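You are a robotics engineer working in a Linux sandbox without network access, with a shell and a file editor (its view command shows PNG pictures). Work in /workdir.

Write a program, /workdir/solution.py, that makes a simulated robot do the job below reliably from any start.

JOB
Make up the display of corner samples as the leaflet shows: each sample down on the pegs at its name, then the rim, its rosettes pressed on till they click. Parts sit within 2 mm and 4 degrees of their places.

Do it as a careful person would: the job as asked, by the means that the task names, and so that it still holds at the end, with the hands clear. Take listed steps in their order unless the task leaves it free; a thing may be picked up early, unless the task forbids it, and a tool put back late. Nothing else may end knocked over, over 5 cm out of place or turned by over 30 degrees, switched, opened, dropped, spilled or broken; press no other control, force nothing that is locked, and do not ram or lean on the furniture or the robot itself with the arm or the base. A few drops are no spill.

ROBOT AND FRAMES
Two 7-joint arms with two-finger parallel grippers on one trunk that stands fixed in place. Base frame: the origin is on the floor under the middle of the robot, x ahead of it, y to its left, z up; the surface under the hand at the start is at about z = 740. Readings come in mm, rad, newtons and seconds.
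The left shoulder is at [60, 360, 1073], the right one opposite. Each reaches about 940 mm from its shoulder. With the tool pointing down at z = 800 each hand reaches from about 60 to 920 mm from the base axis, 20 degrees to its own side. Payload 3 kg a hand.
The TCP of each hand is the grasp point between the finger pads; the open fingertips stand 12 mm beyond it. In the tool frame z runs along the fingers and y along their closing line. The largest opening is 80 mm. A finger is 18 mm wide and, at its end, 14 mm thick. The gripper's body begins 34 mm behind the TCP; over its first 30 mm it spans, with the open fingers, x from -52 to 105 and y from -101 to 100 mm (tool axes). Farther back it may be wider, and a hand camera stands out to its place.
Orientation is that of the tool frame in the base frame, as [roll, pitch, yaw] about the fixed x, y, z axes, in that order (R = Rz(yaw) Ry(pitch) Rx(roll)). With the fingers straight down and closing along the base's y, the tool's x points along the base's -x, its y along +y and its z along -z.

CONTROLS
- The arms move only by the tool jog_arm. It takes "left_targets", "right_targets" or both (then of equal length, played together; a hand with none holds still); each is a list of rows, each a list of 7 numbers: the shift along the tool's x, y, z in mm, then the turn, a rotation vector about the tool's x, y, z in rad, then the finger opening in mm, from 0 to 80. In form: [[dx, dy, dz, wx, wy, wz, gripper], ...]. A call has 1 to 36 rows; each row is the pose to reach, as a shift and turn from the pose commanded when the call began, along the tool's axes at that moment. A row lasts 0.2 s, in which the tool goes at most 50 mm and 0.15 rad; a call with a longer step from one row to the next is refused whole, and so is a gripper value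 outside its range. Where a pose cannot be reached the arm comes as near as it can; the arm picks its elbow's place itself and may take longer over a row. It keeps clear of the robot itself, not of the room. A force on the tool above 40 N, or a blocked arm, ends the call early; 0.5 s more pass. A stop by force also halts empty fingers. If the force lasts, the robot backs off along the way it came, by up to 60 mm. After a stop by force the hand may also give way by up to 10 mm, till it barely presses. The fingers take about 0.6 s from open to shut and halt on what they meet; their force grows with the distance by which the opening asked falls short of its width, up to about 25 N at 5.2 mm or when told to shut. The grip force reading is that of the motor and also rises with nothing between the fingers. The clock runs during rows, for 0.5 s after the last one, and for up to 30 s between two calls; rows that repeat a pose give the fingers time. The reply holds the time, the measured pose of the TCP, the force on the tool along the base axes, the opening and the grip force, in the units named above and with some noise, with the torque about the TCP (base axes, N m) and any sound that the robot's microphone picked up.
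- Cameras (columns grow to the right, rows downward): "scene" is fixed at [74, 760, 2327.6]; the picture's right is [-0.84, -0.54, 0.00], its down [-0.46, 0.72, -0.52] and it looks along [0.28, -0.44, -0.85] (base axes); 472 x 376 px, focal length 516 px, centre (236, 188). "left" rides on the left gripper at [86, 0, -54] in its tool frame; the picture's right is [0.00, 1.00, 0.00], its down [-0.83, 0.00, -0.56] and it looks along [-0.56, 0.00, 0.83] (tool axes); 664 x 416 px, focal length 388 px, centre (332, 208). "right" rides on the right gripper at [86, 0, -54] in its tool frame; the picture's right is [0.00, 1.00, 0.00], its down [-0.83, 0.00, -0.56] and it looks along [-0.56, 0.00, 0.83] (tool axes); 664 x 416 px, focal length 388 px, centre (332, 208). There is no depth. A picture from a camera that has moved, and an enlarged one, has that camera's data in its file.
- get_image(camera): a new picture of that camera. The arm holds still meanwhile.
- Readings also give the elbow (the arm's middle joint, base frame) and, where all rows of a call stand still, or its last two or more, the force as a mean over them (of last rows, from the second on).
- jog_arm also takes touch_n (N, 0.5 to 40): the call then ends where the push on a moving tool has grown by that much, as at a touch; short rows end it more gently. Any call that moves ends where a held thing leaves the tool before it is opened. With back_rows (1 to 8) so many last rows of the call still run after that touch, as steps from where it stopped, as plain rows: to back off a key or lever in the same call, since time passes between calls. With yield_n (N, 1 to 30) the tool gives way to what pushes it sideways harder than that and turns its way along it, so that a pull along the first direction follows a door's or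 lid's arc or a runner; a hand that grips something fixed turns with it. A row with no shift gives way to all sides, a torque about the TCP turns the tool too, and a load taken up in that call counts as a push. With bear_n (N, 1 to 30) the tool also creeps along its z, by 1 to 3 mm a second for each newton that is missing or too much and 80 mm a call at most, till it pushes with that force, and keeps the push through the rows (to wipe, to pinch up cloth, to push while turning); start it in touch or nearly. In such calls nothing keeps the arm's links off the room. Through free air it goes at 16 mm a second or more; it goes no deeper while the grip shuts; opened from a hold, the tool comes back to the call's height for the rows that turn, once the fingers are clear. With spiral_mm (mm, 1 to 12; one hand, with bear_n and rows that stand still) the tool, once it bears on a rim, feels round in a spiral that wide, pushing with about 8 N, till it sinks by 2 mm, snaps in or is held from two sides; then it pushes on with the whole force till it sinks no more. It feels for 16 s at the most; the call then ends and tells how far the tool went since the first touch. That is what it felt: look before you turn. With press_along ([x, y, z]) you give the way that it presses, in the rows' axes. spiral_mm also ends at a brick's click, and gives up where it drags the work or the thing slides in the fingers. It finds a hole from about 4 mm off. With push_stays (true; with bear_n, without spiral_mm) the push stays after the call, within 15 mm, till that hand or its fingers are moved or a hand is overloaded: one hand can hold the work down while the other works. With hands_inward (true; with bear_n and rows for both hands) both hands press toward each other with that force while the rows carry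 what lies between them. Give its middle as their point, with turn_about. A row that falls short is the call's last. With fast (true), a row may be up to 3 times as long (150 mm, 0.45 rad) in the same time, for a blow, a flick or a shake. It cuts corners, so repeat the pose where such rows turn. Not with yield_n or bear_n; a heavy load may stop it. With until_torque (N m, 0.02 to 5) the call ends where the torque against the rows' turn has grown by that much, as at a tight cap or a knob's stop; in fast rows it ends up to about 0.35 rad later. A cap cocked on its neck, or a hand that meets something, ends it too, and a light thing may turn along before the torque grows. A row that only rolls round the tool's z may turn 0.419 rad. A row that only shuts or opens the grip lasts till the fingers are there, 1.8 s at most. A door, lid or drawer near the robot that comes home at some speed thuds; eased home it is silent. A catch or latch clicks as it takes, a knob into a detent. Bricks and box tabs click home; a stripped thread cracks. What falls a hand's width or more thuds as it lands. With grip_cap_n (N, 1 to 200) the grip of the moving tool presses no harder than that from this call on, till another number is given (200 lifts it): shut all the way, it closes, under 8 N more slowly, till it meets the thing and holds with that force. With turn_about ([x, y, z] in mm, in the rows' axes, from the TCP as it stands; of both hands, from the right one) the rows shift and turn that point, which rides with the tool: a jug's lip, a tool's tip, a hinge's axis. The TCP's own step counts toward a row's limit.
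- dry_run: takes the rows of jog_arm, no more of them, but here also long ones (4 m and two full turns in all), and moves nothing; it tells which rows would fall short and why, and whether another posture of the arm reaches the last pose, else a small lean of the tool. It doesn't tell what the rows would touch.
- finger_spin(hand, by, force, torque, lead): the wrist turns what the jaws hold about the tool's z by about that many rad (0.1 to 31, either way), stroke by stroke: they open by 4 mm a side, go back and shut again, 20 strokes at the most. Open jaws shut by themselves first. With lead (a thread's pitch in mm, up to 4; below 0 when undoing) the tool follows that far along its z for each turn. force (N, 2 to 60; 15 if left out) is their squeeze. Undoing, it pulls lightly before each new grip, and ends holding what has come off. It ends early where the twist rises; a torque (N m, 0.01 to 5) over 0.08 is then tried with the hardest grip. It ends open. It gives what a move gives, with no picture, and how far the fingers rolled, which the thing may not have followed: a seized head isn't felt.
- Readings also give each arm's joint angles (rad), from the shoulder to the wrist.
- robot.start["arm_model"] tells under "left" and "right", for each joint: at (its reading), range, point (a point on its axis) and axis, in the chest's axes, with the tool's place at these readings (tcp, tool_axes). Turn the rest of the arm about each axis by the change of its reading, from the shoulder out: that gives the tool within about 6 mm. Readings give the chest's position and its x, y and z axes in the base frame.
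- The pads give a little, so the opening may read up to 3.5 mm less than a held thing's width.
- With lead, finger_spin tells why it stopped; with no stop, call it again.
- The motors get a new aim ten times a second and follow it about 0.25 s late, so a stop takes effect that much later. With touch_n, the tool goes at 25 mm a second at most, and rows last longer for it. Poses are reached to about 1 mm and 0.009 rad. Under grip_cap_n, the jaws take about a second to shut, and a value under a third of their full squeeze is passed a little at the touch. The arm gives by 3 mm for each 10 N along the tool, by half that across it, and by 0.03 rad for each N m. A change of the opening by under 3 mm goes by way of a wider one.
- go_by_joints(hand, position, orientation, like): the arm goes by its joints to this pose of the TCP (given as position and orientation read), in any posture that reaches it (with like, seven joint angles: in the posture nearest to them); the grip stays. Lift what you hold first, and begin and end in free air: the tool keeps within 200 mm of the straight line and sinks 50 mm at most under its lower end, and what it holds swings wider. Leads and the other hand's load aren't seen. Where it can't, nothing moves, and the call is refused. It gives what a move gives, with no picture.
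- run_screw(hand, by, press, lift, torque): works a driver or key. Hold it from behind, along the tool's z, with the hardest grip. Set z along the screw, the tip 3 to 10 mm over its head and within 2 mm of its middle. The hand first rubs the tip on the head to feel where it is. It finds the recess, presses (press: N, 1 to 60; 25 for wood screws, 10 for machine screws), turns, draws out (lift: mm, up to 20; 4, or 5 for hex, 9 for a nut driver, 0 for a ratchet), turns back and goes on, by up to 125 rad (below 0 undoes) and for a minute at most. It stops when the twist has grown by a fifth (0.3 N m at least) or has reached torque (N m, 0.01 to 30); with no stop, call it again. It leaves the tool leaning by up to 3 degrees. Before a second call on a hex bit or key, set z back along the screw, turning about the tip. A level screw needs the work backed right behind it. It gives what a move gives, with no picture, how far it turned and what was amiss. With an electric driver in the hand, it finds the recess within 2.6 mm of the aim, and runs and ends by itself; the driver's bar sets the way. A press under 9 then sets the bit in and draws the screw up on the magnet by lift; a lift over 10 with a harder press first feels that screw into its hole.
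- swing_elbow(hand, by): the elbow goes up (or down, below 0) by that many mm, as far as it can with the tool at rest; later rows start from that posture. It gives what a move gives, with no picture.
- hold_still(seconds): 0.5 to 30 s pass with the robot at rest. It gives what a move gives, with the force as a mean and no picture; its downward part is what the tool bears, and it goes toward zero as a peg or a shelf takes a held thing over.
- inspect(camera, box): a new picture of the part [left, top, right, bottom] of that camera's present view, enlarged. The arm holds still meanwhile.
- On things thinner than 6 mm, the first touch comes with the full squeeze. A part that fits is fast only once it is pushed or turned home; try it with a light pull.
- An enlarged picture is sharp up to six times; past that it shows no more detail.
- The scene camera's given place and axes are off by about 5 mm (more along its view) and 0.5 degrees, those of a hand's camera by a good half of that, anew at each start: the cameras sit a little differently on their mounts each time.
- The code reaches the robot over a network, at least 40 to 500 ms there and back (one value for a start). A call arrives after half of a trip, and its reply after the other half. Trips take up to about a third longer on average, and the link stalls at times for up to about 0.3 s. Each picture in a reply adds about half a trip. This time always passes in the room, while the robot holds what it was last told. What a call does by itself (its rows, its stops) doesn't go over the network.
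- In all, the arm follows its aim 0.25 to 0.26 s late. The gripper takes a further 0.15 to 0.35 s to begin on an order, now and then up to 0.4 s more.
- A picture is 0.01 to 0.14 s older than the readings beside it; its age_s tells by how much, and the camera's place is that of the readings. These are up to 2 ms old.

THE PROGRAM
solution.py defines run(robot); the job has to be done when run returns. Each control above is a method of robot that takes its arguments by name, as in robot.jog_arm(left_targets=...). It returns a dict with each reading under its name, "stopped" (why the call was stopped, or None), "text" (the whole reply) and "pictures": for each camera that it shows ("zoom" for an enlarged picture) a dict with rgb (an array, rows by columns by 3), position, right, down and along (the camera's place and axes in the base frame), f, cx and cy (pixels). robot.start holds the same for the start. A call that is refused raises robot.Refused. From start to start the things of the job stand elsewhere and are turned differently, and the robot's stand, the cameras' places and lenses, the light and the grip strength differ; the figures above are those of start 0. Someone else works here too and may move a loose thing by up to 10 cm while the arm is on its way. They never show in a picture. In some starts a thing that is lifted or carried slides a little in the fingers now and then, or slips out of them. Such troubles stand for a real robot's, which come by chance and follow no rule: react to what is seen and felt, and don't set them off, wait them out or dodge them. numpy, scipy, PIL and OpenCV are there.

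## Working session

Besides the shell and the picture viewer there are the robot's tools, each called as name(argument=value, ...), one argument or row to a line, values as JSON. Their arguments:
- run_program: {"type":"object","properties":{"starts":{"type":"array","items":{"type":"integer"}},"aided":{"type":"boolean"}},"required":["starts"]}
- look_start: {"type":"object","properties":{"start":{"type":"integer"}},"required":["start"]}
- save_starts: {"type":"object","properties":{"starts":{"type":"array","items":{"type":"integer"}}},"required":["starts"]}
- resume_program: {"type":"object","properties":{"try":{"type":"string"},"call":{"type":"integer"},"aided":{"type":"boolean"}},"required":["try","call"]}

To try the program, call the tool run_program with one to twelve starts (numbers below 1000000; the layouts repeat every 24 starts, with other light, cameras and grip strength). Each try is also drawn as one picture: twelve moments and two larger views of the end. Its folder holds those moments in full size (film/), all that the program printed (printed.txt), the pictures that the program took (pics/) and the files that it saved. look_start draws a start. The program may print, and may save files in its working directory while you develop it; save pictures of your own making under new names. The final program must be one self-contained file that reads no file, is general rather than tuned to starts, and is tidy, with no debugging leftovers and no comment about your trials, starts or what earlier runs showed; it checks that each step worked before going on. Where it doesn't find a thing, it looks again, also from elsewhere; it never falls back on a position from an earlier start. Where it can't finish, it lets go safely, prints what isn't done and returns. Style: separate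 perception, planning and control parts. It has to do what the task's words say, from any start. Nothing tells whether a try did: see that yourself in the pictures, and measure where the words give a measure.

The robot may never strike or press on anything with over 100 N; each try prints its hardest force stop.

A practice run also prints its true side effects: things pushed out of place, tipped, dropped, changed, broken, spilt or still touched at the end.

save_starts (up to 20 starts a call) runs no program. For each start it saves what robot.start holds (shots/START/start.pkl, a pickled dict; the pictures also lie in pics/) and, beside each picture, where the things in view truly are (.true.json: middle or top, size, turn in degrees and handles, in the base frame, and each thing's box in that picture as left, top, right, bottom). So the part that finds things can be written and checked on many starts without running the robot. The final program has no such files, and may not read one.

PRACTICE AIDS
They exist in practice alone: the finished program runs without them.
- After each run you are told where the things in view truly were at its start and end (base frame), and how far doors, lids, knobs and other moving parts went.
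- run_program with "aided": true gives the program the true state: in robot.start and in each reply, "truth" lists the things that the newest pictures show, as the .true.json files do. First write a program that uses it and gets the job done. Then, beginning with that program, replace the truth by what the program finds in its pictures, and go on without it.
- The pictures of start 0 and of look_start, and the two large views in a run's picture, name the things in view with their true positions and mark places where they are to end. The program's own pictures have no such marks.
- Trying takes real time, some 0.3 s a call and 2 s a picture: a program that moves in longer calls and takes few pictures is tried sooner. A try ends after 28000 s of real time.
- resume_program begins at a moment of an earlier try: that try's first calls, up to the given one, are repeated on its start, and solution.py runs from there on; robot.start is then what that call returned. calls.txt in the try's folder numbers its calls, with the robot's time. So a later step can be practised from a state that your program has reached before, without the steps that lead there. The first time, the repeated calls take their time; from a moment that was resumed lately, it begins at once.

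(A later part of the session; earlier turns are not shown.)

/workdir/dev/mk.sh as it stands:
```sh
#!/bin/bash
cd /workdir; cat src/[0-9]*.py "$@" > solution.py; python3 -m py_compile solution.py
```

```bash
cd /workdir; dev/mk.sh dev/dbg.py; cat src/40_reach.py src/45_plan.py
```

```text
# ======================================================================================
# Planning: what a hand can reach, and what it would touch
# ======================================================================================

SIDES = ("left", "right")
SIDE_SIGN = {"left": 1, "right": -1}            # which way along y each arm stands
DOWN = np.diag([-1.0, 1.0, -1.0, 1.0])          # the tool with its fingers straight down
UPPER_ARM, FOREARM, FOREARM_BEND, WRIST_ASIDE, WRIST_BACK = 326.5, 392.5, 12 * DEG, 88.0, 207.0
LEAST_STRETCH, MOST_ROLL, LEAST_BEND = 205.0, 50 * DEG, -20 * DEG
TWIST_RANGE = (-114 * DEG, 204 * DEG)
MID_TWIST = np.mean(TWIST_RANGE)
NEAR_POSE = np.array([0.5, 0.5, 0.5, 90.0])     # bounds on the columns of the difference of two poses


def tool_pose(position, yaw, lean=(0, 0, 0)):
    """The tool pointing down, turned by yaw and then leant by a level rotation vector."""
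    return pose(position, lean) @ pose(turn=yaw * UP) @ DOWN


def tool_yaw(tools):
    return np.arctan2(-tools[..., 1, 0] - tools[..., 0, 1], tools[..., 1, 1] - tools[..., 0, 0])


def tool_lean(tool):
    axis = np.cross(-UP, tool[:3, 2])
    return unit(axis) * np.arctan2(np.linalg.norm(axis), -tool[2, 2])


class Reach:
    """One arm's joints and range. Its twist is the tool's turn about its own axis, counted inward."""

    def __init__(self, side, readings):
        model = readings["arm_model"][side]
        chest, tool = np.eye(4), np.eye(4)
        chest[:3] = np.c_[np.transpose(readings["chest axes"]), readings["chest position"]]
        tool[:3] = np.c_[np.transpose(model["tool_axes"]), model["tcp"]]
        self.side, self.tool = side, chest @ tool
        self.at, self.limits = np.array(model["at"]), np.transpose(model["range"])
        self.points, self.axes = apply(chest, model["point"]), unit(model["axis"] @ chest[:3, :3].T)
        self.shoulder = self.points[0]
        self.missed = []      # poses that the arm has failed to reach

    def links(self, joints):
        """How each link stands at these joint angles, from where the model has it."""
        turns = (pose(point, axis * angle) @ pose(-point)
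                 for point, axis, angle in zip(self.points, self.axes, joints - self.at))
        return list(accumulate(turns, np.matmul))

    def joints_for(self, tool):
        """The joint angles for that pose, with the elbow on top and the forearm hardly rolled."""
        x, y, _ = self.wrist(tool)
        joints = np.array([np.arctan2(y, x) * self.axes[0, 2], 0.4, 0, 1.9, 0, 0.8, -self.twist(tool)])
        pull = np.diag([0, 0, 20, 0, 3, 0, 0])
        for _ in range(10):
            links = self.links(joints)
            now = links[-1] @ self.tool
            axes = np.array([link[:3, :3] @ axis for link, axis in zip(links, self.axes)])
            levers = now[:3, 3] - [apply(link, point) for link, point in zip(links, self.points)]
            rates = np.vstack([np.cross(axes, levers).T, 200 * axes.T, pull, 5 * np.eye(7)])
            miss = np.r_[(tool - now)[:3, 3], 200 * turn_of(tool @ inverse(now)), -pull @ joints, np.zeros(7)]
            joints = np.clip(joints + np.clip(np.linalg.lstsq(rates, miss)[0], -0.4, 0.4), *self.limits)
        return joints

    def swing(self, start, goal):
        """The tool's poses while the joints turn evenly from the one set of angles to the other."""
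        count = int(np.abs((goal - start) * [25, 25, 15, 20, 12, 12, 8]).max()) + 2
        return [self.links(joints)[-1] @ self.tool for joints in np.linspace(start, goal, count)]

    def wrist(self, tools):
        """The way from the shoulder to the last joint."""
        return tools[..., :3, 3] - WRIST_BACK * tools[..., :3, 2] - self.shoulder

    def posture(self, tools, near=MID_TWIST):
        """For each pose the arm's stretch, its forearm's roll, and its wrist's bend and twist."""
        wrist, along = self.wrist(tools), tools[..., :3, 2]
        aside = unit(np.cross(along, wrist))
        outward = np.cross(aside, along)
        centre = wrist - WRIST_ASIDE * outward
        stretch = np.linalg.norm(centre, axis=-1)
        corner = np.arccos(np.minimum((stretch ** 2 + FOREARM ** 2 - UPPER_ARM ** 2) / (2 * stretch * FOREARM), 1))
        slope = (np.arcsin(centre[..., 2] / stretch) - corner - FOREARM_BEND)[..., None]
        forearm = unit(centre * [1, 1, 0]) * np.cos(slope) + UP * np.sin(slope)
        ahead, across = (forearm * outward).sum(-1), (forearm * aside).sum(-1)
        roll = np.arctan2(across * np.sign(ahead), abs(ahead) + 0.03)
        x, y = ((outward * tools[..., :3, k]).sum(-1) for k in (0, 1))
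        bend = np.arctan2(ahead, (forearm * along).sum(-1))
        return stretch, roll, bend, nearest_angle(SIDE_SIGN[self.side] * (np.arctan2(y, -x) - roll), near)

    def twist(self, tools, near=MID_TWIST):
        return self.posture(tools, near)[3]

    def yaw(self, tool, near):
        """The tool's yaw with as many whole turns as the wrist has there."""
        x, y, _ = self.wrist(tool)
        return nearest_angle(tool_yaw(tool), np.arctan2(y, x) - SIDE_SIGN[self.side] * self.twist(tool, near))

    def spare(self, tools):
        """How far inside the arm's range each pose lies; a degree at the wrist counts as 2 mm."""
        stretch, roll, bend, twist = self.posture(tools)
        own_half = SIDE_SIGN[self.side] * tools[..., 1, 3] + 0.6 * tools[..., 0, 3] - 130
        lengths = [UPPER_ARM + FOREARM - stretch, (stretch - LEAST_STRETCH) / 2, own_half]
        angles = [twist - TWIST_RANGE[0], TWIST_RANGE[1] - twist, MOST_ROLL - abs(roll), bend - LEAST_BEND]
        return np.minimum(np.min(lengths, axis=0), 2 * np.min(angles, axis=0) / DEG)

    def strain(self, tools):
        """A cost that grows toward the edge of the range and near missed poses, and is infinite beyond."""
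        spare = self.spare(tools)
        doubt = sum(8 * (abs(tools - missed) < NEAR_POSE).all((-2, -1)) for missed in self.missed)
        return np.where(spare < 3, np.inf, (np.maximum(50 - spare, 0) / 25) ** 2 + doubt)

    def path(self, start, goal, step, turn_step, twist=MID_TWIST):
        """Poses on the straight way to the goal, turning the way that the wrist's range allows."""
        ends = [np.r_[tool[:3, 3], self.yaw(tool, near), tool_lean(tool)]
                for tool, near in ((start, twist), (goal, MID_TWIST))]
        change = ends[1] - ends[0]
        turn = abs(change[3]) + np.linalg.norm(change[4:])
        count = int(max(np.linalg.norm(change[:3]) / step, turn / turn_step)) + 1
        return [tool_pose(v[:3], v[3], v[4:]) for v in np.linspace(*ends, count + 1)[1:]]


# The gripper's body with its camera, and the wrist, in the tool's frame.
HAND = np.vstack([
    surface_points([box((-19, 19), (-94, 94), (-44, -34)), box((-22, 22), (-102, 102), (-70, -44)),
                    box((-53, -22), (-18, 18), (-84, -47)), box((76, 108), (-14, 14), (-85, -49))], 10),
    surface_points([box((-27, 27), (-102, 102), (-135, -70)), box((27, 76), (-8, 8), (-100, -65))], 20),
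    *[circle(0, 0, z, 48, 12) for z in range(-300, -100, 24)], circle(0, 0, -105, 48, 24)])


@cache
def finger_points(gap, travel=0):
    """Points on the fingers at that gap, and on their way while it narrows by travel."""
    boxes = finger_boxes(gap - travel / 2) + [0, 0, 0, 0, travel / 4, 0]
    return np.vstack([surface_points(boxes[:2], 3.7), surface_points(boxes[2:], 6)])


class Room:
    """The scene's heights, for asking whether something fits."""

    def __init__(self, scene, without=(), firm=False):
        self.scene, self.heights, self.widened = scene, scene.heights(without, firm), {}

    def overlap(self, where, points, slack):
        """By how much these points must rise to be clear of all that is within slack of them."""
        if slack not in self.widened:
            outline = cv2.MORPH_ELLIPSE if slack < 8 else cv2.MORPH_RECT
            self.widened[slack] = cv2.dilate(self.heights,
                                             cv2.getStructuringElement(outline, (2 * slack + 1,) * 2))
        points = apply(where, points)
        return (self.widened[slack][tuple(self.scene.cells(points))] - points[:, 2]).max()

    def hand_fits(self, tool, gap, slack):
        return (self.overlap(tool, finger_points(gap), slack) < -0.5
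                and self.overlap(tool, HAND, slack + 1) < -1)


# ======================================================================================
# Planning: grips, moves and routes
# ======================================================================================

@dataclass(frozen=True)
class Grip:
    width: float
    clearance: float      # of the fingertips over what the part lies on
    most_rise: float      # how much higher than that the fingers may take it


GRIPS = {"sample": Grip(LEG_WIDTH, 4.0, 3.0), "short": Grip(RAIL_WIDTH, 3.2, 4.5), "long": Grip(RAIL_WIDTH, 3.2, 4.5),
         "rosette": Grip(2 * ROSETTE_PROFILE[0][0], 2.7, 3.5)}
LEANS = np.array([0, 10, -10, 20, -20, 26, -26, 32, 37, 42, 47, 51]) * DEG      # about the closing line
SIDE_ROLL = 12 * DEG
SWEEPS = (0, 12, -12, 26, -26)      # how far one finger may draw a rosette along as the two shut
TIP_BEYOND, FINGER_HALF, WIDEST = 11.5, 9.0, 80
# The room that the open fingers leave round the part, the room round them, and what that costs.
PICK_ROOMS = ((8, 4, 0), (6, 2, 1.5), (3, 1, 5), (2, 0, 12))


@dataclass(eq=False)
class Hold:
    """A way to hold a part."""
    spot: np.ndarray      # a frame under the gripped spot, in the part's frame; y is the closing line
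    tool: np.ndarray      # the tool in the part's frame
    cost: float
    exact: bool           # whether the part's place in the hand is known well enough to seat it


def grip_spots(name):
    """Where a part can be gripped: (frame, cost, whether it may be seated so)."""
    if name == "rosette":
        return [(pose((ahead, 0, 0)), abs(ahead) / 3, ahead == 0) for ahead in (0, 3, -3, 5.5)]
    if name in SLOTS:
        # Near a leg's end, with the corner toward the camera, the fingers fit between neighbours.
        return [(flat_pose(*((along, 9) if leg == 0 else (9, along)), 0, (leg + back) * np.pi / 2),
                 0.3 * back + (70 - along) / 20, along == 70 and not back)
                for leg in (0, 1) for along in (70, 55, 40) for back in (0, 2)]
    # Beside a seated rail there is room for a finger only between the samples' ends.
    between = FIRST_TIP_Y - LEG * np.sqrt(0.5) - SLOT_PITCH * np.arange(0.5, 5)
    seating = [0, ROW_X] if name == "short" else abs(between)
    others = [0, 45, 90, 120, RAIL_LENGTH[name] / 2 - 32]
    return [(pose((along, 0, 0)), (along / 70) ** 2, exact) for exact, spots in ((True, seating), (False, others))
            for along in sorted({sign * spot for spot in spots for sign in (1, -1)})]


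@cache
def holds_of(name):
    holds = []
    for spot, cost, exact in grip_spots(name):
        for lean in LEANS:
            height = GRIPS[kind_of(name)].clearance + TIP_BEYOND * np.cos(lean) + FINGER_HALF * abs(np.sin(lean))
            tool = spot @ tool_pose(height * UP, 0, (0, lean, 0))
            inside = np.abs(apply(tool, HAND)[:, None] - SHAPES[name].boxes[:, :3]) < SHAPES[name].boxes[:, 3:] + 4
            if not inside.all(2).any():
                upright = name != "rosette" or abs(lean) < 27 * DEG
                holds.append(Hold(spot, tool, cost + (lean / (15 * DEG)) ** 2, exact and upright))
    if name == "rosette":       # one that has tumbled is met from the side, or even from below
        holds += [Hold(np.eye(4), tool_pose(5 * UP, 0, (0, lean * DEG, 0)) @ pose(-depth * UP), 8 + abs(lean) / 8, False)
                  for lean in (*range(-35, -70, -10), *range(57, 170, 8)) for depth in (5, 8)]
    return holds


def bite(name, tool):
    """How much of the part's wall the pads cover at most. tool: its pose in the part's frame."""
    if name != "rosette":
        return np.inf
    wall = ROSETTE_PROFILE[1][1]
    x, _, z = apply(inverse(tool), np.linspace(0, wall, 20)[:, None] * UP).T
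    return wall * np.mean((abs(x) < FINGER_HALF + 0.5) & (z < TIP_BEYOND))


def centred_between_pads(where, hold):
    """A part's pose in the tool's frame, once the pads have turned and pushed it to lie between them."""
    spot = where @ hold.spot @ pose(7 * UP)
    wanted = np.sign(spot[1, 1]) * np.array([0, 1, 0])
    turn = pose(turn=np.cross(spot[:3, 1], wanted))
    return pose(spot[:3, 3] * [1, 0, 1]) @ turn @ pose(-spot[:3, 3]) @ where


@dataclass(eq=False)
class Pick:
    side: str
    hold: Hold
    stance: np.ndarray    # the part's pose, of those that are alike the one that the hold refers to
    tool: np.ndarray
    opening: float
    cost: float
    square: bool          # whether the fingers meet the part just as the hold has it

    def follow(self, part, before):
        """Goes along with a new measure of the part. False if the change calls for a new plan."""
        change = part.pose @ inverse(before)
        if part.name == "rosette" and tilt_of(inverse(before) @ part.pose) < 10 * DEG:
            change = pose(part.middle - apply(before, part.shape.middle))
        shift = (change @ self.tool - self.tool)[:3, 3]
        self.tool, self.stance = change @ self.tool, change @ self.stance
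        return np.linalg.norm(shift) < 2.5 and np.linalg.norm(turn_of(change)) < 3 * DEG


@dataclass(eq=False)
class Ending:
    """A way to bring a part to its place."""
    side: str
    hold: Hold
    target: np.ndarray    # the part's pose when it is let go
    place: int
    cost: float


@dataclass(eq=False)
class Move:
    part: Part
    pick: Pick
    target: np.ndarray
    place: int = None     # None where the part is only set aside


@dataclass(eq=False)
class Load:
    """A part in the hand."""
    part: Part
    hold: Hold
    where: np.ndarray     # the part's pose in the tool's frame


def release_poses(name):
    """Poses about its seat at which a part may be let go, with their costs.

    A long rail may be let go once it is on the posts, where the hand can't follow it down.
    """
    poses = [(np.eye(4), 0)]
    if name == "long":
        poses += [(pose(rise * UP) @ pose(10 * UP, (roll * DEG, 0, 0)) @ pose(-10 * UP), 1 + abs(roll) / 3)
                  for rise, roll in ((4, 0), (4, 4), (4, -4), (8, 0), (8, 4), (8, -4), (8, 8), (8, -8))]
    return poses


def put_downs(name, tool):
    """Where the tool may let go of a part, from where that will lie, with costs; level first.

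    tool: its pose in the part's frame. Where the hand leans too far, the part is let go tilted.
    """
    shape = SHAPES[name]
    fingers = apply(raised(tool, -2), finger_points(round(GRIPS[kind_of(name)].width)))
    body, choices = np.vstack([shape.points, fingers]), []
    for angle in sorted(range(-112, 113, 8), key=abs):
        turn = pose(shape.middle, angle * DEG * tool[:3, 1]) @ pose(-shape.middle)
        turned = raised(turn @ tool, -apply(turn, body)[:, 2].min())
        if apply(turned, HAND)[:, 2].min() > 4:
< truncated lines 307-340 >
.../ 2 + np.sqrt(abs(sweep) / 4)
                return tool, opening, cost, rise < 1 and abs(roll) < 0.01 and not sweep
        return None

    def picks(self, part, room, holds, awkward):
        """The free ways to take the part with these holds; awkward: also with the hand rolled or aside."""
        stances = part.pose @ likenesses(part.name)
        for hold in holds:
            tools = stances @ hold.tool
            spares = np.max([reach.spare(tools) for reach in self.reaches.values()], axis=0)
            for stance in stances[(spares > (-60 if awkward else 0)) & (tools[:, 2, 2] < -0.5)]:
                slant = np.arcsin((stance @ hold.spot)[2, 1])
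                if not awkward:
                    ways = [(0, 0)]
                elif part.name == "rosette":
                    ways = [(-slant, sweep) for sweep in SWEEPS if abs(slant) < 0.2]
                else:
                    ways = [(roll, 0) for roll in {0, -slant / 2, -slant, SIDE_ROLL - slant, -SIDE_ROLL - slant}]
                for tool, opening, cost, square in filter(None, (
                        self.pick_at(part.name, hold, stance, *way, room) for way in ways)):
                    for side, reach in self.reaches.items():
                        if (strain := reach.strain(tool)) < np.inf:
                            yield Pick(side, hold, stance, tool, opening, cost + hold.cost + strain, square)

    def difficulty(self, part):
        """The cost of the plainest way to take the part. One that lies on the board comes first."""
        if part.pose is None:
            return np.inf
        if self.scene.beyond_board(part.middle) < 0:
            return -1.0
        picks = self.picks(part, Room(self.scene, [part], firm=True), holds_of(part.name), tilt_of(part.pose) > 2 * DEG)
        return min((pick.cost for pick in picks), default=part.middle[0])

    # ---- putting it down

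    def endings(self, part):
        """For each arm, hold and free place, the best way to seat the part."""
        room, name = Room(self.scene, [part]), part.name
        releases, release_costs = zip(*release_poses(name))
        gap = round(GRIPS[kind_of(name)].width)
        rooms = ((gap + 8, 3, 0), (gap, 1, 1))
        endings = []
        for place in self.scene.free_places(name):
            targets = (self.scene.seat(name, place) @ likenesses(name)[:, None] @ releases).reshape(-1, 4, 4)
            for hold in holds_of(name):
                for side, reach in self.reaches.items() if hold.exact else ():
                    tools = targets @ hold.tool
                    costs = hold.cost + reach.strain(tools) + np.resize(release_costs, len(tools))
                    best = None
                    for k in np.argsort(costs):
                        if costs[k] >= (best.cost if best else np.inf):
                            break
                        extra = next((cost for opening, slack, cost in rooms
                                      if room.hand_fits(tools[k], opening, slack)), np.inf)
                        extra += 3 * (room.overlap(tools[k], HAND, 6) > -2)
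                        if costs[k] + extra < (best.cost if best else np.inf):
                            best = Ending(side, hold, targets[k], place, costs[k] + extra)
                    endings += [best] if best else []
        return sorted(endings, key=lambda ending: ending.cost)

    def free_poses(self, part, room):
        """Poses on the bare table in front of the board with room round the part, and their costs."""
        scene = self.scene
        room_round = cv2.distanceTransform((room.heights < scene.table + 1).astype(np.uint8), cv2.DIST_L2, 5)
        x, y = np.mgrid[-350:-170:15, -480:481:15].reshape(2, -1)
        middles = apply(scene.board, np.c_[x, y, np.full(len(x), -BOARD_THICKNESS)])
        outline = surface_points(part.shape.boxes * [1, 1, 0, 1, 1, 0], 20) - part.shape.middle * [1, 1, 0]
        poses, costs = [], []
        for yaw in np.arange(0, 360, 30 if part.name in RAIL_LENGTH else 45) * DEG:
            turn = flat_pose(0, 0, 0, yaw)
            around = room_round[tuple(scene.cells(middles[:, None] + apply(turn, outline)))].min(1)
            for middle, free in zip(middles[around > 18], around[around > 18]):
                poses.append(pose(middle) @ turn @ pose(-part.shape.middle * [1, 1, 0]))
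                costs.append(max(36 - free, 0) / 3)
        return np.array(poses).reshape(-1, 4, 4), np.array(costs)

    def parking(self, part, grips, endings, room):
        """Where to set the part aside, so that it can be seated from there.

        grips: (side, tool at the start, tool in the part's frame at the end, cost).
        Gives the number of the grip to use, and the part's pose.
        """
        poses, costs = self.free_poses(part, room)
        onward = np.full(len(poses), 30.0)
        for ending in endings[:24]:
            tools = poses[:, None] @ likenesses(part.name)[::3 if part.name == "rosette" else 1] @ ending.hold.tool
            way = np.linalg.norm(poses[:, :2, 3] - ending.target[:2, 3], axis=1) / 300
            onward = np.minimum(onward, ending.cost + way + self.reaches[ending.side].strain(tools).min(1))
        costs = costs + onward + np.linalg.norm(poses[:, :2, 3] - part.pose[:2, 3], axis=1) / 300
        totals = []
        for side, start, tool, cost in grips:
            reach = self.reaches[side]
            turn = abs(reach.twist(poses @ tool) - reach.twist(start))
            totals.append(cost + costs + reach.strain(poses @ tool) + (turn / np.pi) ** 2)
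        totals = np.array(totals)
        opening = round(GRIPS[kind_of(part.name)].width + 14)
        for index in np.argsort(totals, axis=None)[:300]:
            i, j = np.unravel_index(index, totals.shape)
            tool = poses[j] @ grips[i][2]
            if (totals[i, j] < np.inf and room.overlap(tool, finger_points(opening), 6) < 2
                    and room.overlap(tool, HAND, 10) < -3):
                return i, poses[j]
        return None

    def refuge(self, side, load):
        """Where to set aside a part that is already in the hand. None if there is no room."""
        part = load.part
        held = inverse(load.where)
        grips = [(side, part.pose @ held, tool, cost) for tool, cost in put_downs(part.name, held)[:3]]
        found = grips and self.parking(part, grips, self.endings(part), Room(self.scene, [part]))
        return found[1] if found else None

    def put_down(self, side, load, target):
        """The tool's pose at which to let the load go, so that it comes to lie at the target."""
        room, gap = Room(self.scene, [load.part]), round(GRIPS[kind_of(load.part.name)].width)
        tools = (target @ tool for tool, _ in put_downs(load.part.name, inverse(load.where))[:3])
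        return next((tool for tool in tools if self.reaches[side].spare(tool) > 0
                     and room.hand_fits(raised(tool, 2), gap, 1)), None)

    # ---- what to do next

    def seating_move(self, part, endings, room):
        if tilt_of(part.pose) > 2 * DEG:
            return None
        best, move = np.inf, None
        picks = self.picks(part, room, list({ending.hold: 0 for ending in endings}), awkward=False)
        for pick in picks:
            for ending in endings:
                way = np.linalg.norm(ending.target[:2, 3] - part.middle[:2]) / 300
                cost = pick.cost + ending.cost - pick.hold.cost + way
                if (pick.square and pick.hold is ending.hold and pick.side == ending.side and cost < best
                        and cost < endings[0].cost + 12):
                    best, move = cost, Move(part, pick, ending.target, ending.place)
        return move

    def parking_move(self, part, endings, room):
        plain = tilt_of(part.pose) < 2 * DEG and part.name != "rosette"
        picks = list(self.picks(part, room, holds_of(part.name), awkward=False)) if plain else []
        picks = picks or list(self.picks(part, room, holds_of(part.name), awkward=True))
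        picks = [pick for side in SIDES
                 for pick in sorted((p for p in picks if p.side == side), key=lambda p: p.cost)[:10]]
        picks = [pick for pick in picks if put_downs(part.name, pick.hold.tool)]
        grips = [(pick.side, pick.tool, put_downs(part.name, pick.hold.tool)[0][0], pick.cost) for pick in picks]
        found = grips and self.parking(part, grips, endings, room)
        return Move(part, picks[found[0]], found[1]) if found else None

    def hindrances(self, part, waiting):
        """The fewest loose parts, nearest first, without which this one could be taken."""
        own = apply(part.pose, part.shape.skin)
        apart = {other: cdist(own, apply(other.pose, other.shape.skin)).min()
                 for other in self.scene.known(waiting) if other.place is None}
        near = sorted((other for other in apart if apart[other] < 60), key=apart.get)
        for group in [[other] for other in near] + [near] * (len(near) > 1):
            room = Room(self.scene, [part, *group], firm=True)
            holds = [hold for hold in holds_of(part.name) if hold.cost < 5]
            if any(self.picks(part, room, holds, awkward=tilt_of(part.pose) > 2 * DEG)):
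                yield from group

    def squatters(self, part):
        """The other loose parts that lie on a free place of this one."""
        seats = [self.scene.seat(part.name, place) for place in self.scene.free_places(part.name)]
        return [other for other in self.scene.known([part]) if other.place is None and any(
            covered_share(other.shape, other.pose, part.shape, seat)
            or covered_share(part.shape, seat, other.shape, other.pose) for seat in seats)]

    def next_move(self, part, waiting=()):
        """The move that seats the part or, failing that, brings that nearer. None if there is none.

        waiting: the parts that this one is in the way of; it is then only set aside.
        """
        squatters = [] if waiting else self.squatters(part)
        if not squatters:
            room, endings = Room(self.scene, [part], firm=True), self.endings(part)
            move = (not waiting and self.seating_move(part, endings, room)) or self.parking_move(part, endings, room)
            if move:
                return move
        waiting = [*waiting, part]
        moves = (self.next_move(other, waiting) for other in squatters or self.hindrances(part, waiting))
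        return next(filter(None, moves), None)

    # ---- routes and poses for the empty hand

    def route(self, side, start, goal, opening, load=None):
        """A free way to the goal: for each leg its end, and whether the arm may swing there by its joints."""
        reach, scene = self.reaches[side], self.scene
        room = Room(scene, [load.part] if load else [])
        points = np.vstack([HAND, surface_points(finger_boxes(opening), 8)]
                           + ([apply(load.where, surface_points(load.part.shape.boxes, 10))] if load else []))

        def in_the_open(tool):
            x, y, _ = apply(inverse(scene.board), tool[:3, 3])
            return pose(scene.board[:3, :3] @ [min(x, -130) - x, np.clip(y, -250, 250) - y, 0]) @ tool

        def drawn_back(tool):
            return pose(-110 * unit(tool[:3, 2] * [1, 1, 0] + 0.2 * scene.board[:3, 0])) @ tool

        def leg(a, b):
            """Its cost, and whether it is a swing."""
            line = reach.path(a, b, 20, 0.08)
            if len(line) > 2 and all(room.overlap(tool, points, 20) < -12
                                     for tool in reach.swing(reach.joints_for(a), reach.joints_for(b))):
                return len(line) + 8 + 10 * max(-reach.spare(b), 0), True
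            if any(room.overlap(tool, points, 1) > -4 for tool in line):
                return np.inf, False
            return 5 * len(line) + np.maximum(-reach.spare(np.array(line)), 0).sum(), False

        best, legs = np.inf, None
        for height in scene.table + np.array([0, 85, 130, 200]):
            first, last = (raised(tool, max(height - tool[2, 3], 0)) for tool in (start, goal))
            rises = (first[2, 3] - start[2, 3], last[2, 3] - goal[2, 3])
            climb = sum(6 + rise / (2.5 if load else 10) for rise in rises if rise)     # a load may slip: keep it low
            detours = [in_the_open(first), in_the_open(last), drawn_back(first), drawn_back(last)]
            for via in ([], *zip(detours), detours[:2]):
                stops = [first, *via, last]
                least = sum(len(reach.path(a, b, 20, 0.08)) + 4 for a, b in zip(stops, stops[1:]))
                if climb + least + 4 < best:
                    costs, swings = zip(*map(leg, stops, stops[1:]))
                    if climb + sum(costs) < best:
                        best, legs = climb + sum(costs), list(zip([*stops, goal], [False, *swings, False]))
        return legs

    def lookout(self, side, mount, point, distance, yaw, pitch):
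        """A free pose, as near as may be to the one asked, from which the camera looks at the point."""
        room, choices = Room(self.scene), []
        for turn in np.arange(-180, 180, 30):
            for tilt in (30, 15, 0, -15, -30):
                for farther in (1, 1.25, 1.6):
                    tool = look_pose(mount, point, distance * farther, yaw + turn * DEG, tilt * DEG)
                    cost = (abs(turn) / 30 + abs(tilt - pitch / DEG) / 12 + 5 * (farther - 1)
                            + self.reaches[side].strain(tool))
                    choices.append((cost, tool))
        for cost, tool in sorted(choices, key=lambda choice: choice[0]):
            if (cost < np.inf and room.overlap(tool, HAND, 20) < -20
                    and room.overlap(tool, finger_points(80), 20) < -20):
                return tool
        return None

    def press_pose(self, point, handy):
        """The arm, the handy one if it can, and the pose with which the shut fingertips rest on that point."""
        room, choices = Room(self.scene), []
        for yaw in np.arange(0, 360, 30) * DEG:
            for lean in LEANS[:5]:
                lowest_edge = pose((-FINGER_HALF * np.sign(lean), 0, TIP_BEYOND))
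                tool = flat_pose(*point, yaw) @ tool_pose((0, 0, 0), 0, (0, lean, 0)) @ inverse(lowest_edge)
                choices += [(reach.strain(tool) + (lean / (8 * DEG)) ** 2 + (side != handy), side, tool)
                            for side, reach in self.reaches.items()]
        for cost, side, tool in sorted(choices, key=lambda choice: choice[0]):
            if cost < np.inf and room.hand_fits(raised(tool, 1.5), 0, 3):
                return side, tool
        return None


def look_pose(mount, point, distance, yaw, pitch):
    """The tool's pose at which its camera has the point in the middle of its picture."""
    tool = flat_pose(0, 0, 0, yaw) @ pose(turn=(0, pitch, 0)) @ DOWN
    tool[:3, 3] = point - apply(tool @ mount, (0, 0, distance))
    return tool
```

run_program(
  starts=[35,41,24,27],
)

```text
start 35: the program ran to its end; ended at 1433 s after 846 calls; force stops 0; side effects: none; picture: runs/033_start35/film.png
truly, at the start (base frame, mm): gold corner sample middle [569.0, 215.0, 761.0], turned 132.0 degrees; black corner sample middle [679.0, -346.0, 760.0], turned 135.0 degrees; red corner sample middle [706.0, 208.0, 761.0], turned 132.0 degrees; white corner sample middle [770.0, -346.0, 761.0], turned 135.0 degrees; green corner sample middle [543.0, -346.0, 760.0], turned 135.0 degrees; brown corner sample middle [660.0, 210.0, 761.0], turned 132.0 degrees; blue corner sample middle [634.0, -346.0, 761.0], turned 135.0 degrees; silver corner sample middle [524.0, 217.0, 761.0], turned 132.0 degrees; orange corner sample middle [588.0, -346.0, 760.0], turned 135.0 degrees; purple corner sample middle [751.0, 205.0, 761.0], turned 132.0 degrees; beige corner sample middle [725.0, -346.0, 760.0], turned 135.0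 degrees; pink corner sample middle [615.0, 212.0, 761.0], turned 132.0 degrees; short rim rail middle [666.0, 305.0, 758.0], turned -3.0 degrees; long rim rail middle [680.0, -441.0, 758.0], turned 0.0 degrees; short rim rail middle [669.0, 353.0, 758.0], turned -3.0 degrees; long rim rail middle [643.0, -565.0, 747.0], turned 164.0 degrees
truly, at the end (base frame, mm): gold corner sample middle [720.0, 22.0, 764.0], turned -135.0 degrees; black corner sample middle [721.0, -23.0, 763.0], turned -135.0 degrees; red corner sample middle [720.0, -68.0, 764.0], turned -135.0 degrees; white corner sample middle [720.0, -114.0, 764.0], turned -135.0 degrees; green corner sample middle [721.0, -159.0, 763.0], turned -135.0 degrees; brown corner sample middle [721.0, -205.0, 764.0], turned -135.0 degrees; blue corner sample middle [589.0, 22.0, 764.0], turned -135.0 degrees; silver corner sample middle [589.0, -23.0, 764.0], turned -135.0 degrees; orange corner sample middle [589.0, -68.0, 763.0], turned -134.0 degrees; purple corner sample middle [590.0, -114.0, 764.0], turned -135.0 degrees; beige corner sample middle [590.0, -160.0, 763.0], turned -135.0 degrees; pink corner sample middle [590.0, -205.0, 764.0], turned -135.0 degrees; short rim rail middle [655.0, -237.0, 761.0], turned -180.0 degrees; long rim rail middle [514.0, -67.0, 761.0], turned 90.0 degrees; short rim rail middle [655.0, 105.0, 761.0], turned 0.0 degrees; long rim rail middle [796.0, -66.0, 761.0], turned -90.0 degrees
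Setback: the hand met something beside the green sample.
Setback: the silver sample does not go onto its place.
Setback: a short rail does not go onto its place.
The display is made up.

start 41: the program ran to its end; ended at 1206 s after 702 calls; force stops 0; side effects: none; picture: runs/033_start41/film.png
truly, at the start (base frame, mm): gold corner sample middle [577.0, 320.0, 761.0], turned 133.0 degrees; black corner sample middle [679.0, -246.0, 760.0], turned 135.0 degrees; red corner sample middle [713.0, 314.0, 761.0], turned 133.0 degrees; white corner sample middle [770.0, -246.0, 761.0], turned 135.0 degrees; green corner sample middle [542.0, -246.0, 760.0], turned 135.0 degrees; brown corner sample middle [668.0, 316.0, 761.0], turned 133.0 degrees; blue corner sample middle [633.0, -246.0, 761.0], turned 135.0 degrees; silver corner sample middle [532.0, 321.0, 761.0], turned 133.0 degrees; orange corner sample middle [588.0, -246.0, 760.0], turned 135.0 degrees; purple corner sample middle [759.0, 312.0, 761.0], turned 133.0 degrees; beige corner sample middle [724.0, -246.0, 760.0], turned 135.0 degrees; pink corner sample middle [622.0, 318.0, 761.0], turned 133.0 degrees; short rim rail middle [673.0, 411.0, 758.0], turned -2.0 degrees; long rim rail middle [680.0, -341.0, 758.0], turned 0.0 degrees; short rim rail middle [639.0, 502.0, 755.0], turned -163.0 degrees; long rim rail middle [621.0, -464.0, 747.0], turned 160.0 degrees
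truly, at the end (base frame, mm): gold corner sample middle [718.0, 123.0, 764.0], turned -135.0 degrees; black corner sample middle [719.0, 78.0, 763.0], turned -135.0 degrees; red corner sample middle [718.0, 32.0, 764.0], turned -135.0 degrees; white corner sample middle [718.0, -13.0, 764.0], turned -135.0 degrees; green corner sample middle [719.0, -59.0, 763.0], turned -135.0 degrees; brown corner sample middle [718.0, -104.0, 764.0], turned -135.0 degrees; blue corner sample middle [588.0, 123.0, 764.0], turned -135.0 degrees; silver corner sample middle [587.0, 77.0, 764.0], turned -135.0 degrees; orange corner sample middle [588.0, 32.0, 763.0], turned -135.0 degrees; purple corner sample middle [587.0, -13.0, 764.0], turned -135.0 degrees; beige corner sample middle [588.0, -59.0, 763.0], turned -135.0 degrees; pink corner sample middle [588.0, -105.0, 764.0], turned -135.0 degrees; short rim rail middle [653.0, 205.0, 761.0], turned 0.0 degrees; long rim rail middle [512.0, 34.0, 761.0], turned 90.0 degrees; short rim rail middle [653.0, -137.0, 761.0], turned 0.0 degrees; long rim rail middle [794.0, 35.0, 761.0], turned -90.0 degrees
Setback: a rosette has turned in the fingers.
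Setback: the hand met something beside a rosette.
The display is made up.

start 24: the program ran to its end; ended at 424 s after 257 calls; force stops 0; side effects: none; picture: runs/033_start24/film.png
truly, at the start (base frame, mm): gold corner sample middle [566.0, 212.0, 761.0], turned 137.0 degrees; black corner sample middle [679.0, -346.0, 760.0], turned 135.0 degrees; red corner sample middle [702.0, 216.0, 761.0], turned 137.0 degrees; white corner sample middle [770.0, -346.0, 761.0], turned 135.0 degrees; green corner sample middle [542.0, -346.0, 760.0], turned 135.0 degrees; brown corner sample middle [657.0, 215.0, 761.0], turned 137.0 degrees; blue corner sample middle [633.0, -346.0, 761.0], turned 135.0 degrees; silver corner sample middle [520.0, 210.0, 761.0], turned 137.0 degrees; orange corner sample middle [588.0, -346.0, 760.0], turned 135.0 degrees; purple corner sample middle [747.0, 218.0, 761.0], turned 137.0 degrees; beige corner sample middle [724.0, -346.0, 760.0], turned 135.0 degrees; pink corner sample middle [611.0, 213.0, 761.0], turned 137.0 degrees; short rim rail middle [654.0, 310.0, 758.0], turned 2.0 degrees; long rim rail middle [680.0, -441.0, 758.0], turned 0.0 degrees; short rim rail middle [653.0, 358.0, 758.0], turned 2.0 degrees; long rim rail middle [680.0, -489.0, 758.0], turned 0.0 degrees
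truly, at the end (base frame, mm): gold corner sample middle [721.0, 23.0, 764.0], turned -135.0 degrees; black corner sample middle [721.0, -23.0, 763.0], turned -136.0 degrees; red corner sample middle [702.0, 216.0, 761.0], turned 137.0 degrees; white corner sample middle [770.0, -346.0, 761.0], turned 135.0 degrees; green corner sample middle [410.0, -140.0, 749.0], turned 90.0 degrees; brown corner sample middle [658.0, 213.0, 761.0], turned 137.0 degrees; blue corner sample middle [411.0, -276.0, 750.0], turned 90.0 degrees; silver corner sample middle [404.0, 115.0, 750.0], turned 135.0 degrees; orange corner sample middle [375.0, -34.0, 749.0], turned 135.0 degrees; purple corner sample middle [747.0, 218.0, 761.0], turned 137.0 degrees; beige corner sample middle [724.0, -346.0, 760.0], turned 135.0 degrees; pink corner sample middle [611.0, 213.0, 761.0], turned 137.0 degrees; short rim rail middle [654.0, 310.0, 758.0], turned 2.0 degrees; long rim rail middle [680.0, -441.0, 758.0], turned 0.0 degrees; short rim rail middle [653.0, 358.0, 758.0], turned 2.0 degrees; long rim rail middle [680.0, -489.0, 758.0], turned 0.0 degrees
Setback: the hand met something beside the red sample.
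Setback: the hand met something beside the red sample.
Setback: the hand met something beside the red sample.
Setback: the hand met something beside the red sample.
Setback: the hand met something beside the red sample.
Setback: the hand met something beside the red sample.
Setback: the hand met something beside the red sample.
Setback: the hand met something beside the red sample.
Setback: the hand met something beside the red sample.
Setback: the hand met something beside the red sample.
Stopped: the red sample could not be seated.
Not done: the red sample, the white sample, the green sample, the walnut sample, the blue sample, the silver sample, the orange sample, the plum sample, the pine sample, the pink sample, a short rail, a short rail, a long rail, a long rail, a rosette, a rosette, a rosette, a rosette.

start 27: the program ran to its end; ended at 1424 s after 697 calls; force stops 0; side effects: none; picture: runs/033_start27/film.png
truly, at the start (base frame, mm): gold corner sample middle [573.0, 214.0, 761.0], turned 135.0 degrees; black corner sample middle [679.0, -346.0, 760.0], turned 135.0 degrees; red corner sample middle [709.0, 214.0, 761.0], turned 135.0 degrees; white corner sample middle [770.0, -346.0, 761.0], turned 135.0 degrees; green corner sample middle [542.0, -346.0, 760.0], turned 135.0 degrees; brown corner sample middle [664.0, 214.0, 761.0], turned 135.0 degrees; blue corner sample middle [633.0, -346.0, 761.0], turned 135.0 degrees; silver corner sample middle [527.0, 214.0, 761.0], turned 135.0 degrees; orange corner sample middle [588.0, -346.0, 760.0], turned 135.0 degrees; purple corner sample middle [755.0, 214.0, 761.0], turned 135.0 degrees; beige corner sample middle [724.0, -346.0, 760.0], turned 135.0 degrees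; pink corner sample middle [618.0, 214.0, 761.0], turned 135.0 degrees; short rim rail middle [556.0, 326.0, 758.0], turned -174.0 degrees; long rim rail middle [680.0, -441.0, 758.0], turned 0.0 degrees; short rim rail middle [675.0, 452.0, 747.0], turned 23.0 degrees; long rim rail middle [680.0, -489.0, 758.0], turned 0.0 degrees
truly, at the end (base frame, mm): gold corner sample middle [718.0, 23.0, 764.0], turned -135.0 degrees; black corner sample middle [718.0, -23.0, 763.0], turned -135.0 degrees; red corner sample middle [717.0, -68.0, 764.0], turned -135.0 degrees; white corner sample middle [717.0, -114.0, 764.0], turned -135.0 degrees; green corner sample middle [718.0, -160.0, 763.0], turned -135.0 degrees; brown corner sample middle [717.0, -205.0, 764.0], turned -135.0 degrees; blue corner sample middle [587.0, 23.0, 764.0], turned -135.0 degrees; silver corner sample middle [587.0, -23.0, 764.0], turned -135.0 degrees; orange corner sample middle [587.0, -68.0, 763.0], turned -135.0 degrees; purple corner sample middle [586.0, -113.0, 764.0], turned -135.0 degrees; beige corner sample middle [587.0, -159.0, 763.0], turned -135.0 degrees; pink corner sample middle [586.0, -204.0, 764.0], turned -135.0 degrees; short rim rail middle [653.0, 105.0, 761.0], turned 180.0 degrees; long rim rail middle [794.0, -66.0, 761.0], turned 90.0 degrees; short rim rail middle [652.0, -237.0, 761.0], turned 180.0 degrees; long rim rail middle [511.0, -66.0, 761.0], turned 90.0 degrees
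Setback: the gold sample slipped out of the fingers.
Setback: a short rail is not where it was.
The display is made up.
```

```bash
cd /workdir; cat dev/tr.sh dev/mv.sh; dev/tr.sh 033_start24 0 300 260 | cut -c1-260 | sed -n 1,90p
```

```text
#!/bin/bash
# tr.sh run from to : compact trace
awk -v a=$2 -v b=$3 '{n=substr($1,2)+0} n>=a&&n<=b' /workdir/runs/$1/trace.txt | sed -E 's/ +/ /g; s/\[ /[/g; s/; the commanded pose is now the measured one//; s/np.float64//g; s/array//g; s/-0\.( |\])/0\1/g; s/ t0.0//g' | cut -c1-${4:-200}
#!/bin/bash
# mv.sh run from to : compact moves
awk -v a=$2 -v b=$3 '$1>=a&&$1<=b' /workdir/runs/$1/moves.txt | sed -E 's/; the commanded pose[^(]*\(/ (/; s/stopped in row/row/; s/\((left|right) hand\): the force on the tool//; s/, \[[-0-9., ]{30,}\]//; s/jog_arm/jog/; s/go_by_joints/gj/; s/None //; s/,//g; s/as much as was asked//' | cut -c1-150
[56] board [654.9 -65.7 754. ] y-0.1 leaf [201.4 16.4 -14.5] y-1.9 missing [] [('rosette', ([920.6, -331.2, 745.5]), 0), ('rosette', ([806.3, 266.6, 756.5]), 0), ('rosette', ([863.2, 191.9, 745.5]), 0), ('rosette', ([873.2, -370. , 750. ]), 46)]
[59] refit silver True [-0.2 -0.9 0 ] r[0 0 -0.2] q0.70 pics [15]
[59] MOVE silver left [580.1 211.5 750.5] y136.6 spot [9. 70.] lean 0 open 34 off [0 0.] c0.0 spare76 -> None [465. 114.8 739.5] y135.0 t 108.7
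[63] took gap 17.4 twist 111 q7 111 elbow [234. 290. 1337.]
[65] inhand True d [-0.9 0. 0.7] r [0.03, 0.67, -0.04] [0.71, 0.47] pic 16
[72] refit gold True [-0.7 -1.3 0 ] r[0. 0. -0.2] q0.79 pics [17]
[72] MOVE gold left [625.3 213.4 750.5] y136.7 spot [9. 70.] lean 10 open 34 off [0 0] c0.4 spare72 -> 0 [720.7 82.9 754. ] y-135.1 t 128.2
[76] took gap 17.3 twist 129 q7 127 elbow [261. 293. 1320.]
[78] inhand True d [-0.6 -0.1 0.6] r [0.01, 0.02, -0.08] [0.86, 0.73] pic 18
[78] board [0 0.] 0.0 0.75
[83] lowered -0.1 F [0.4 -0.4 2.4] xy [-0.3 -0.5] al (4, 0.85)
[86] sits gold True (('[-0.6 -0.1 0 ] r[0 0 0.2]', 0.76), 0.76, [19])
[90] refit green True [0.1 0 0 ] r[0. 0 -0.1] q0.83 pics [20]
[90] MOVE green right [602.4 -345.7 750.5] y134.9 spot [70. 9.] lean 0 open 34 off [0. 0] c0.0 spare73 -> None [452.7 -183.1 739.5] y90.0 t 159.8
[94] took gap 17.3 twist 128 q7 126 elbow [243. -345. 1345.]
[96] inhand True d [-0.6 0.1 0.9] r [0.02, 0.05, 0.06] [0.91, 0.58] pic 21
[104] refit orange True [0.1 -0.3 0 ] r[0. 0 -0.3] q0.85 pics [22]
[104] MOVE orange right [648. -345.9 750.5] y134.9 spot [70. 9.] lean 0 open 34 off [0. 0.] c0.0 spare82 -> None [434.6 -35.1 739.5] y135.0 t 183.4
[108] took gap 17.6 twist 129 q7 127 elbow [263. -344. 1331.]
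[110] inhand True d [-0.1 -0.1 1.8] r [0.04, -0.48, -0.31] [0.94, 0.83] pic 23
[117] refit blue True [-0.4 -0.1 0. ] r[0. 0. 0] q0.76 pics [24]
[117] MOVE blue right [693.3 -345.6 750.5] y135.0 spot [70. 9.] lean 0 open 34 off [0. 0.] c0.0 spare92 -> None [452.4 -318.1 739.5] y90.0 t 205.3
[121] took gap 17.3 twist 129 q7 128 elbow [284. -345. 1308.]
[123] inhand True d [-0.3 0.3 0.6] r [-0.04, 0.1, 0.08] [0.87, 0.87] pic 25
[130] refit black True [-0.1 0. 0 ] r[0. 0. -0.1] q0.92 pics [26]
[130] MOVE black right [738.9 -345.7 750.5] y135.0 spot [70. 9.] lean 10 open 34 off [0. 0.] c0.4 spare85 -> 0 [720.6 37.5 754. ] y-135.1 t 226.5
[134] took gap 17.3 twist 139 q7 137 elbow [316. -352. 1276.]
[136] inhand True d [0. 0. -0.1] r [-0.01, 0.22, -0.03] [0.87, 0.87] pic 27
[136] board [0 0.] 0.0 0.7
[140] lowered 6.5 F [-0.6 0.6 -0.3] xy [0.8 1.1] al (3, 0.5)
[143] inhand True d [0 0 0.] r [0.01, 0.43, 0.07] [0.87, 0.87] pic 28
[143] board [0 0.] 0.0 0.69
[146] lowered 5.4 F [-0.7 -1.2 0.2] xy [0.2 0. ] al (2, 0.68)
[149] inhand True d [0 0 0.] r [0.01, -0.0, 0.01] [0.87, 0.87] pic 29
[149] board [0 0.] 0.0 0.7
[152] lowered 4.7 F [-0.6 0.1 0.1] xy [-0.3 -0.4] al (2, 0.33)
[155] inhand True d [0 0. 0.] r [0.01, 0.01, 0.01] [0.87, 0.87] pic 30
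[155] board [0. 0.] -0.1 0.65
[157] lowered -0.3 F [0.5 -0.9 1.4] xy [0.1 -0.6] al (1, 0.46)
[160] sits black True (('[0.4 0.4 0 ] r[0. 0. -0.6]', 0.83), 0.83, [31])
[164] refit red True [-0.4 -0.3 0 ] r[0. 0. -0.2] q0.91 pics [32]
[164] MOVE red left [762. 218.6 750.5] y136.8 spot [70. 9.] lean 20 open 30 off [0. 0] c4.8 spare19 -> 0 [720.5 -7.9 754. ] y-135.1 t 277.9
[167] RECOVER the hand met something beside the red sample
[172] refit red True [0.1 0.4 0 ] r[0 0. -0.1] q0.78 pics [34, 33]
[172] refit walnut True [-0.2 0.4 0 ] r[0. 0. 0.] q0.57 pics [34, 33]
[172] refit plum True [-0.1 0 0 ] r[0. 0. -0.1] q0.82 pics [33, 34]
[172] refit pink True [-0.7 0.2 0. ] r[0. 0. -0.1] q0.53 pics [34, 33]
[172] refit short True [0 -0.2 0 ] r[0 0 0.] q0.84 pics [34]
[172] refit short True [-0.2 -0.1 0 ] r[0. 0 -0.1] q0.74 pics [34]
[172] refit rosette True [0 0.3 0. ] r[0 0 0.] q0.67 pics [33, 34]
[172] refit rosette True [-0.5 0.6 0 ] r[0. 0 0] q0.70 pics [34]
[172] find_missing (([722.4, 217.4, 759.5]),) [] -> [] pic 35
[174] refit red True [-0.3 -0.2 0. ] r[0. 0 0.1] q0.90 pics [35]
[174] MOVE red left [761.8 218.7 750.5] y136.8 spot [70. 9.] lean 20 open 30 off [0 0] c10.8 spare19 -> 0 [720.5 -7.9 754. ] y-135.1 t 294.3
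[177] RECOVER the hand met something beside the red sample
[182] refit red True [0.6 0.2 0. ] r[0 0 -0.1] q0.76 pics [36, 37]
[182] refit walnut True [0.2 -0.2 0. ] r[0 0 -0.1] q0.57 pics [37, 36]
[182] refit plum True [0.3 -0.1 0. ] r[0 0 0.1] q0.78 pics [36, 37]
[182] refit pink True [0.1 -0.2 0. ] r[0 0 0] q0.55 pics [37, 36]
[182] refit short True [0.2 0.4 0. ] r[0 0. 0.] q0.84 pics [37]
[182] refit short True [0.3 0.3 0. ] r[0. 0 0.] q0.74 pics [37]
[182] refit rosette True [0.3 -0.1 0. ] r[0 0. 0.] q0.63 pics [36, 37]
[182] refit rosette True [0.9 0. 0. ] r[0 0 0] q0.66 pics [37]
[182] find_missing (([722.2, 217.5, 759.5]),) [] -> [] pic 38
[184] refit red True [0.5 -1.2 0 ] r[0. 0. 0.3] q0.80 pics [38]
[184] MOVE red left [762.9 217.8 750.5] y137.0 spot [70. 9.] lean 0 open 30 off [0. 0] c2.1 spare100 -> None [453.8 281.9 739.5] y90.0 t 312.0
[186] RECOVER the hand met something beside the red sample
[191] refit red True [-0.7 1.4 0. ] r[0 0 -0.2] q0.77 pics [39, 40]
[191] refit walnut True [0.1 0 0. ] r[0 0. 0.1] q0.58 pics [40, 39]
[191] refit plum True [-0.2 0.2 0 ] r[0. 0 0.] q0.80 pics [39, 40]
[191] refit pink True [-0.1 0.1 0 ] r[0. 0 0] q0.56 pics [40, 39]
[191] refit short True [-0.3 0. 0. ] r[0. 0 0] q0.83 pics [40]
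[191] refit short True [-0.2 0.1 0 ] r[0 0. 0.] q0.75 pics [40]
[191] refit rosette True [-0.3 0.1 0 ] r[0. 0. 0.] q0.63 pics [39, 40]
[191] find_missing (([723.3, 216.4, 759.5]),) [] -> [] pic 41
[193] refit red True [0.4 -1. 0 ] r[0. 0. 0.5] q0.86 pics [41]
[193] MOVE red left [762.6 218.3 750.5] y137.2 spot [70. 9.] lean 26 open 30 off [0 0.8] c5.9 spare65 -> None [344.6 -34.8 739.5] y135.0 t 326.1
[198] RECOVER the hand met something beside the red sample
[203] refit red True [-0.4 1. 0. ] r[0 0 -0.5] q0.76 pics [43, 42]
[203] refit walnut True [-0.1 0. 0. ] r[0. 0. 0] q0.58 pics [43, 42]
[203] refit plum True [0. 0. 0.] r[0. 0. -0.1] q0.81 pics [42, 43]
[203] refit pink True [0.1 0.1 0 ] r[0. 0. 0] q0.53 pics [43, 42]
[203] refit short True [-0.1 0.1 0 ] r[0 0. 0] q0.83 pics [43]
[203] refit short True [-0.1 0.1 0. ] r[0. 0 0] q0.74 pics [43]
[203] refit rosette True [0.1 0.1 0 ] r[0 0 0.] q0.64 pics [42, 43]
[203] refit rosette True [-0.3 -0.2 0 ] r[0. 0. 0] q0.67 pics [43]
[203] find_missing (([723. , 216.8, 759.5]),) [] -> [] pic 44
[205] refit red True [0.8 -1.5 0 ] r[0. 0. 0.5] q0.81 pics [44]
[205] MOVE red left [763.1 217.8 750.5] y137.1 spot [70. 9.] lean 0 open 30 off [0. 0.] c8.1 spare100 -> None [453.8 281.9 739.5] y90.0 t 343.7
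[208] RECOVER the hand met something beside the red sample
```

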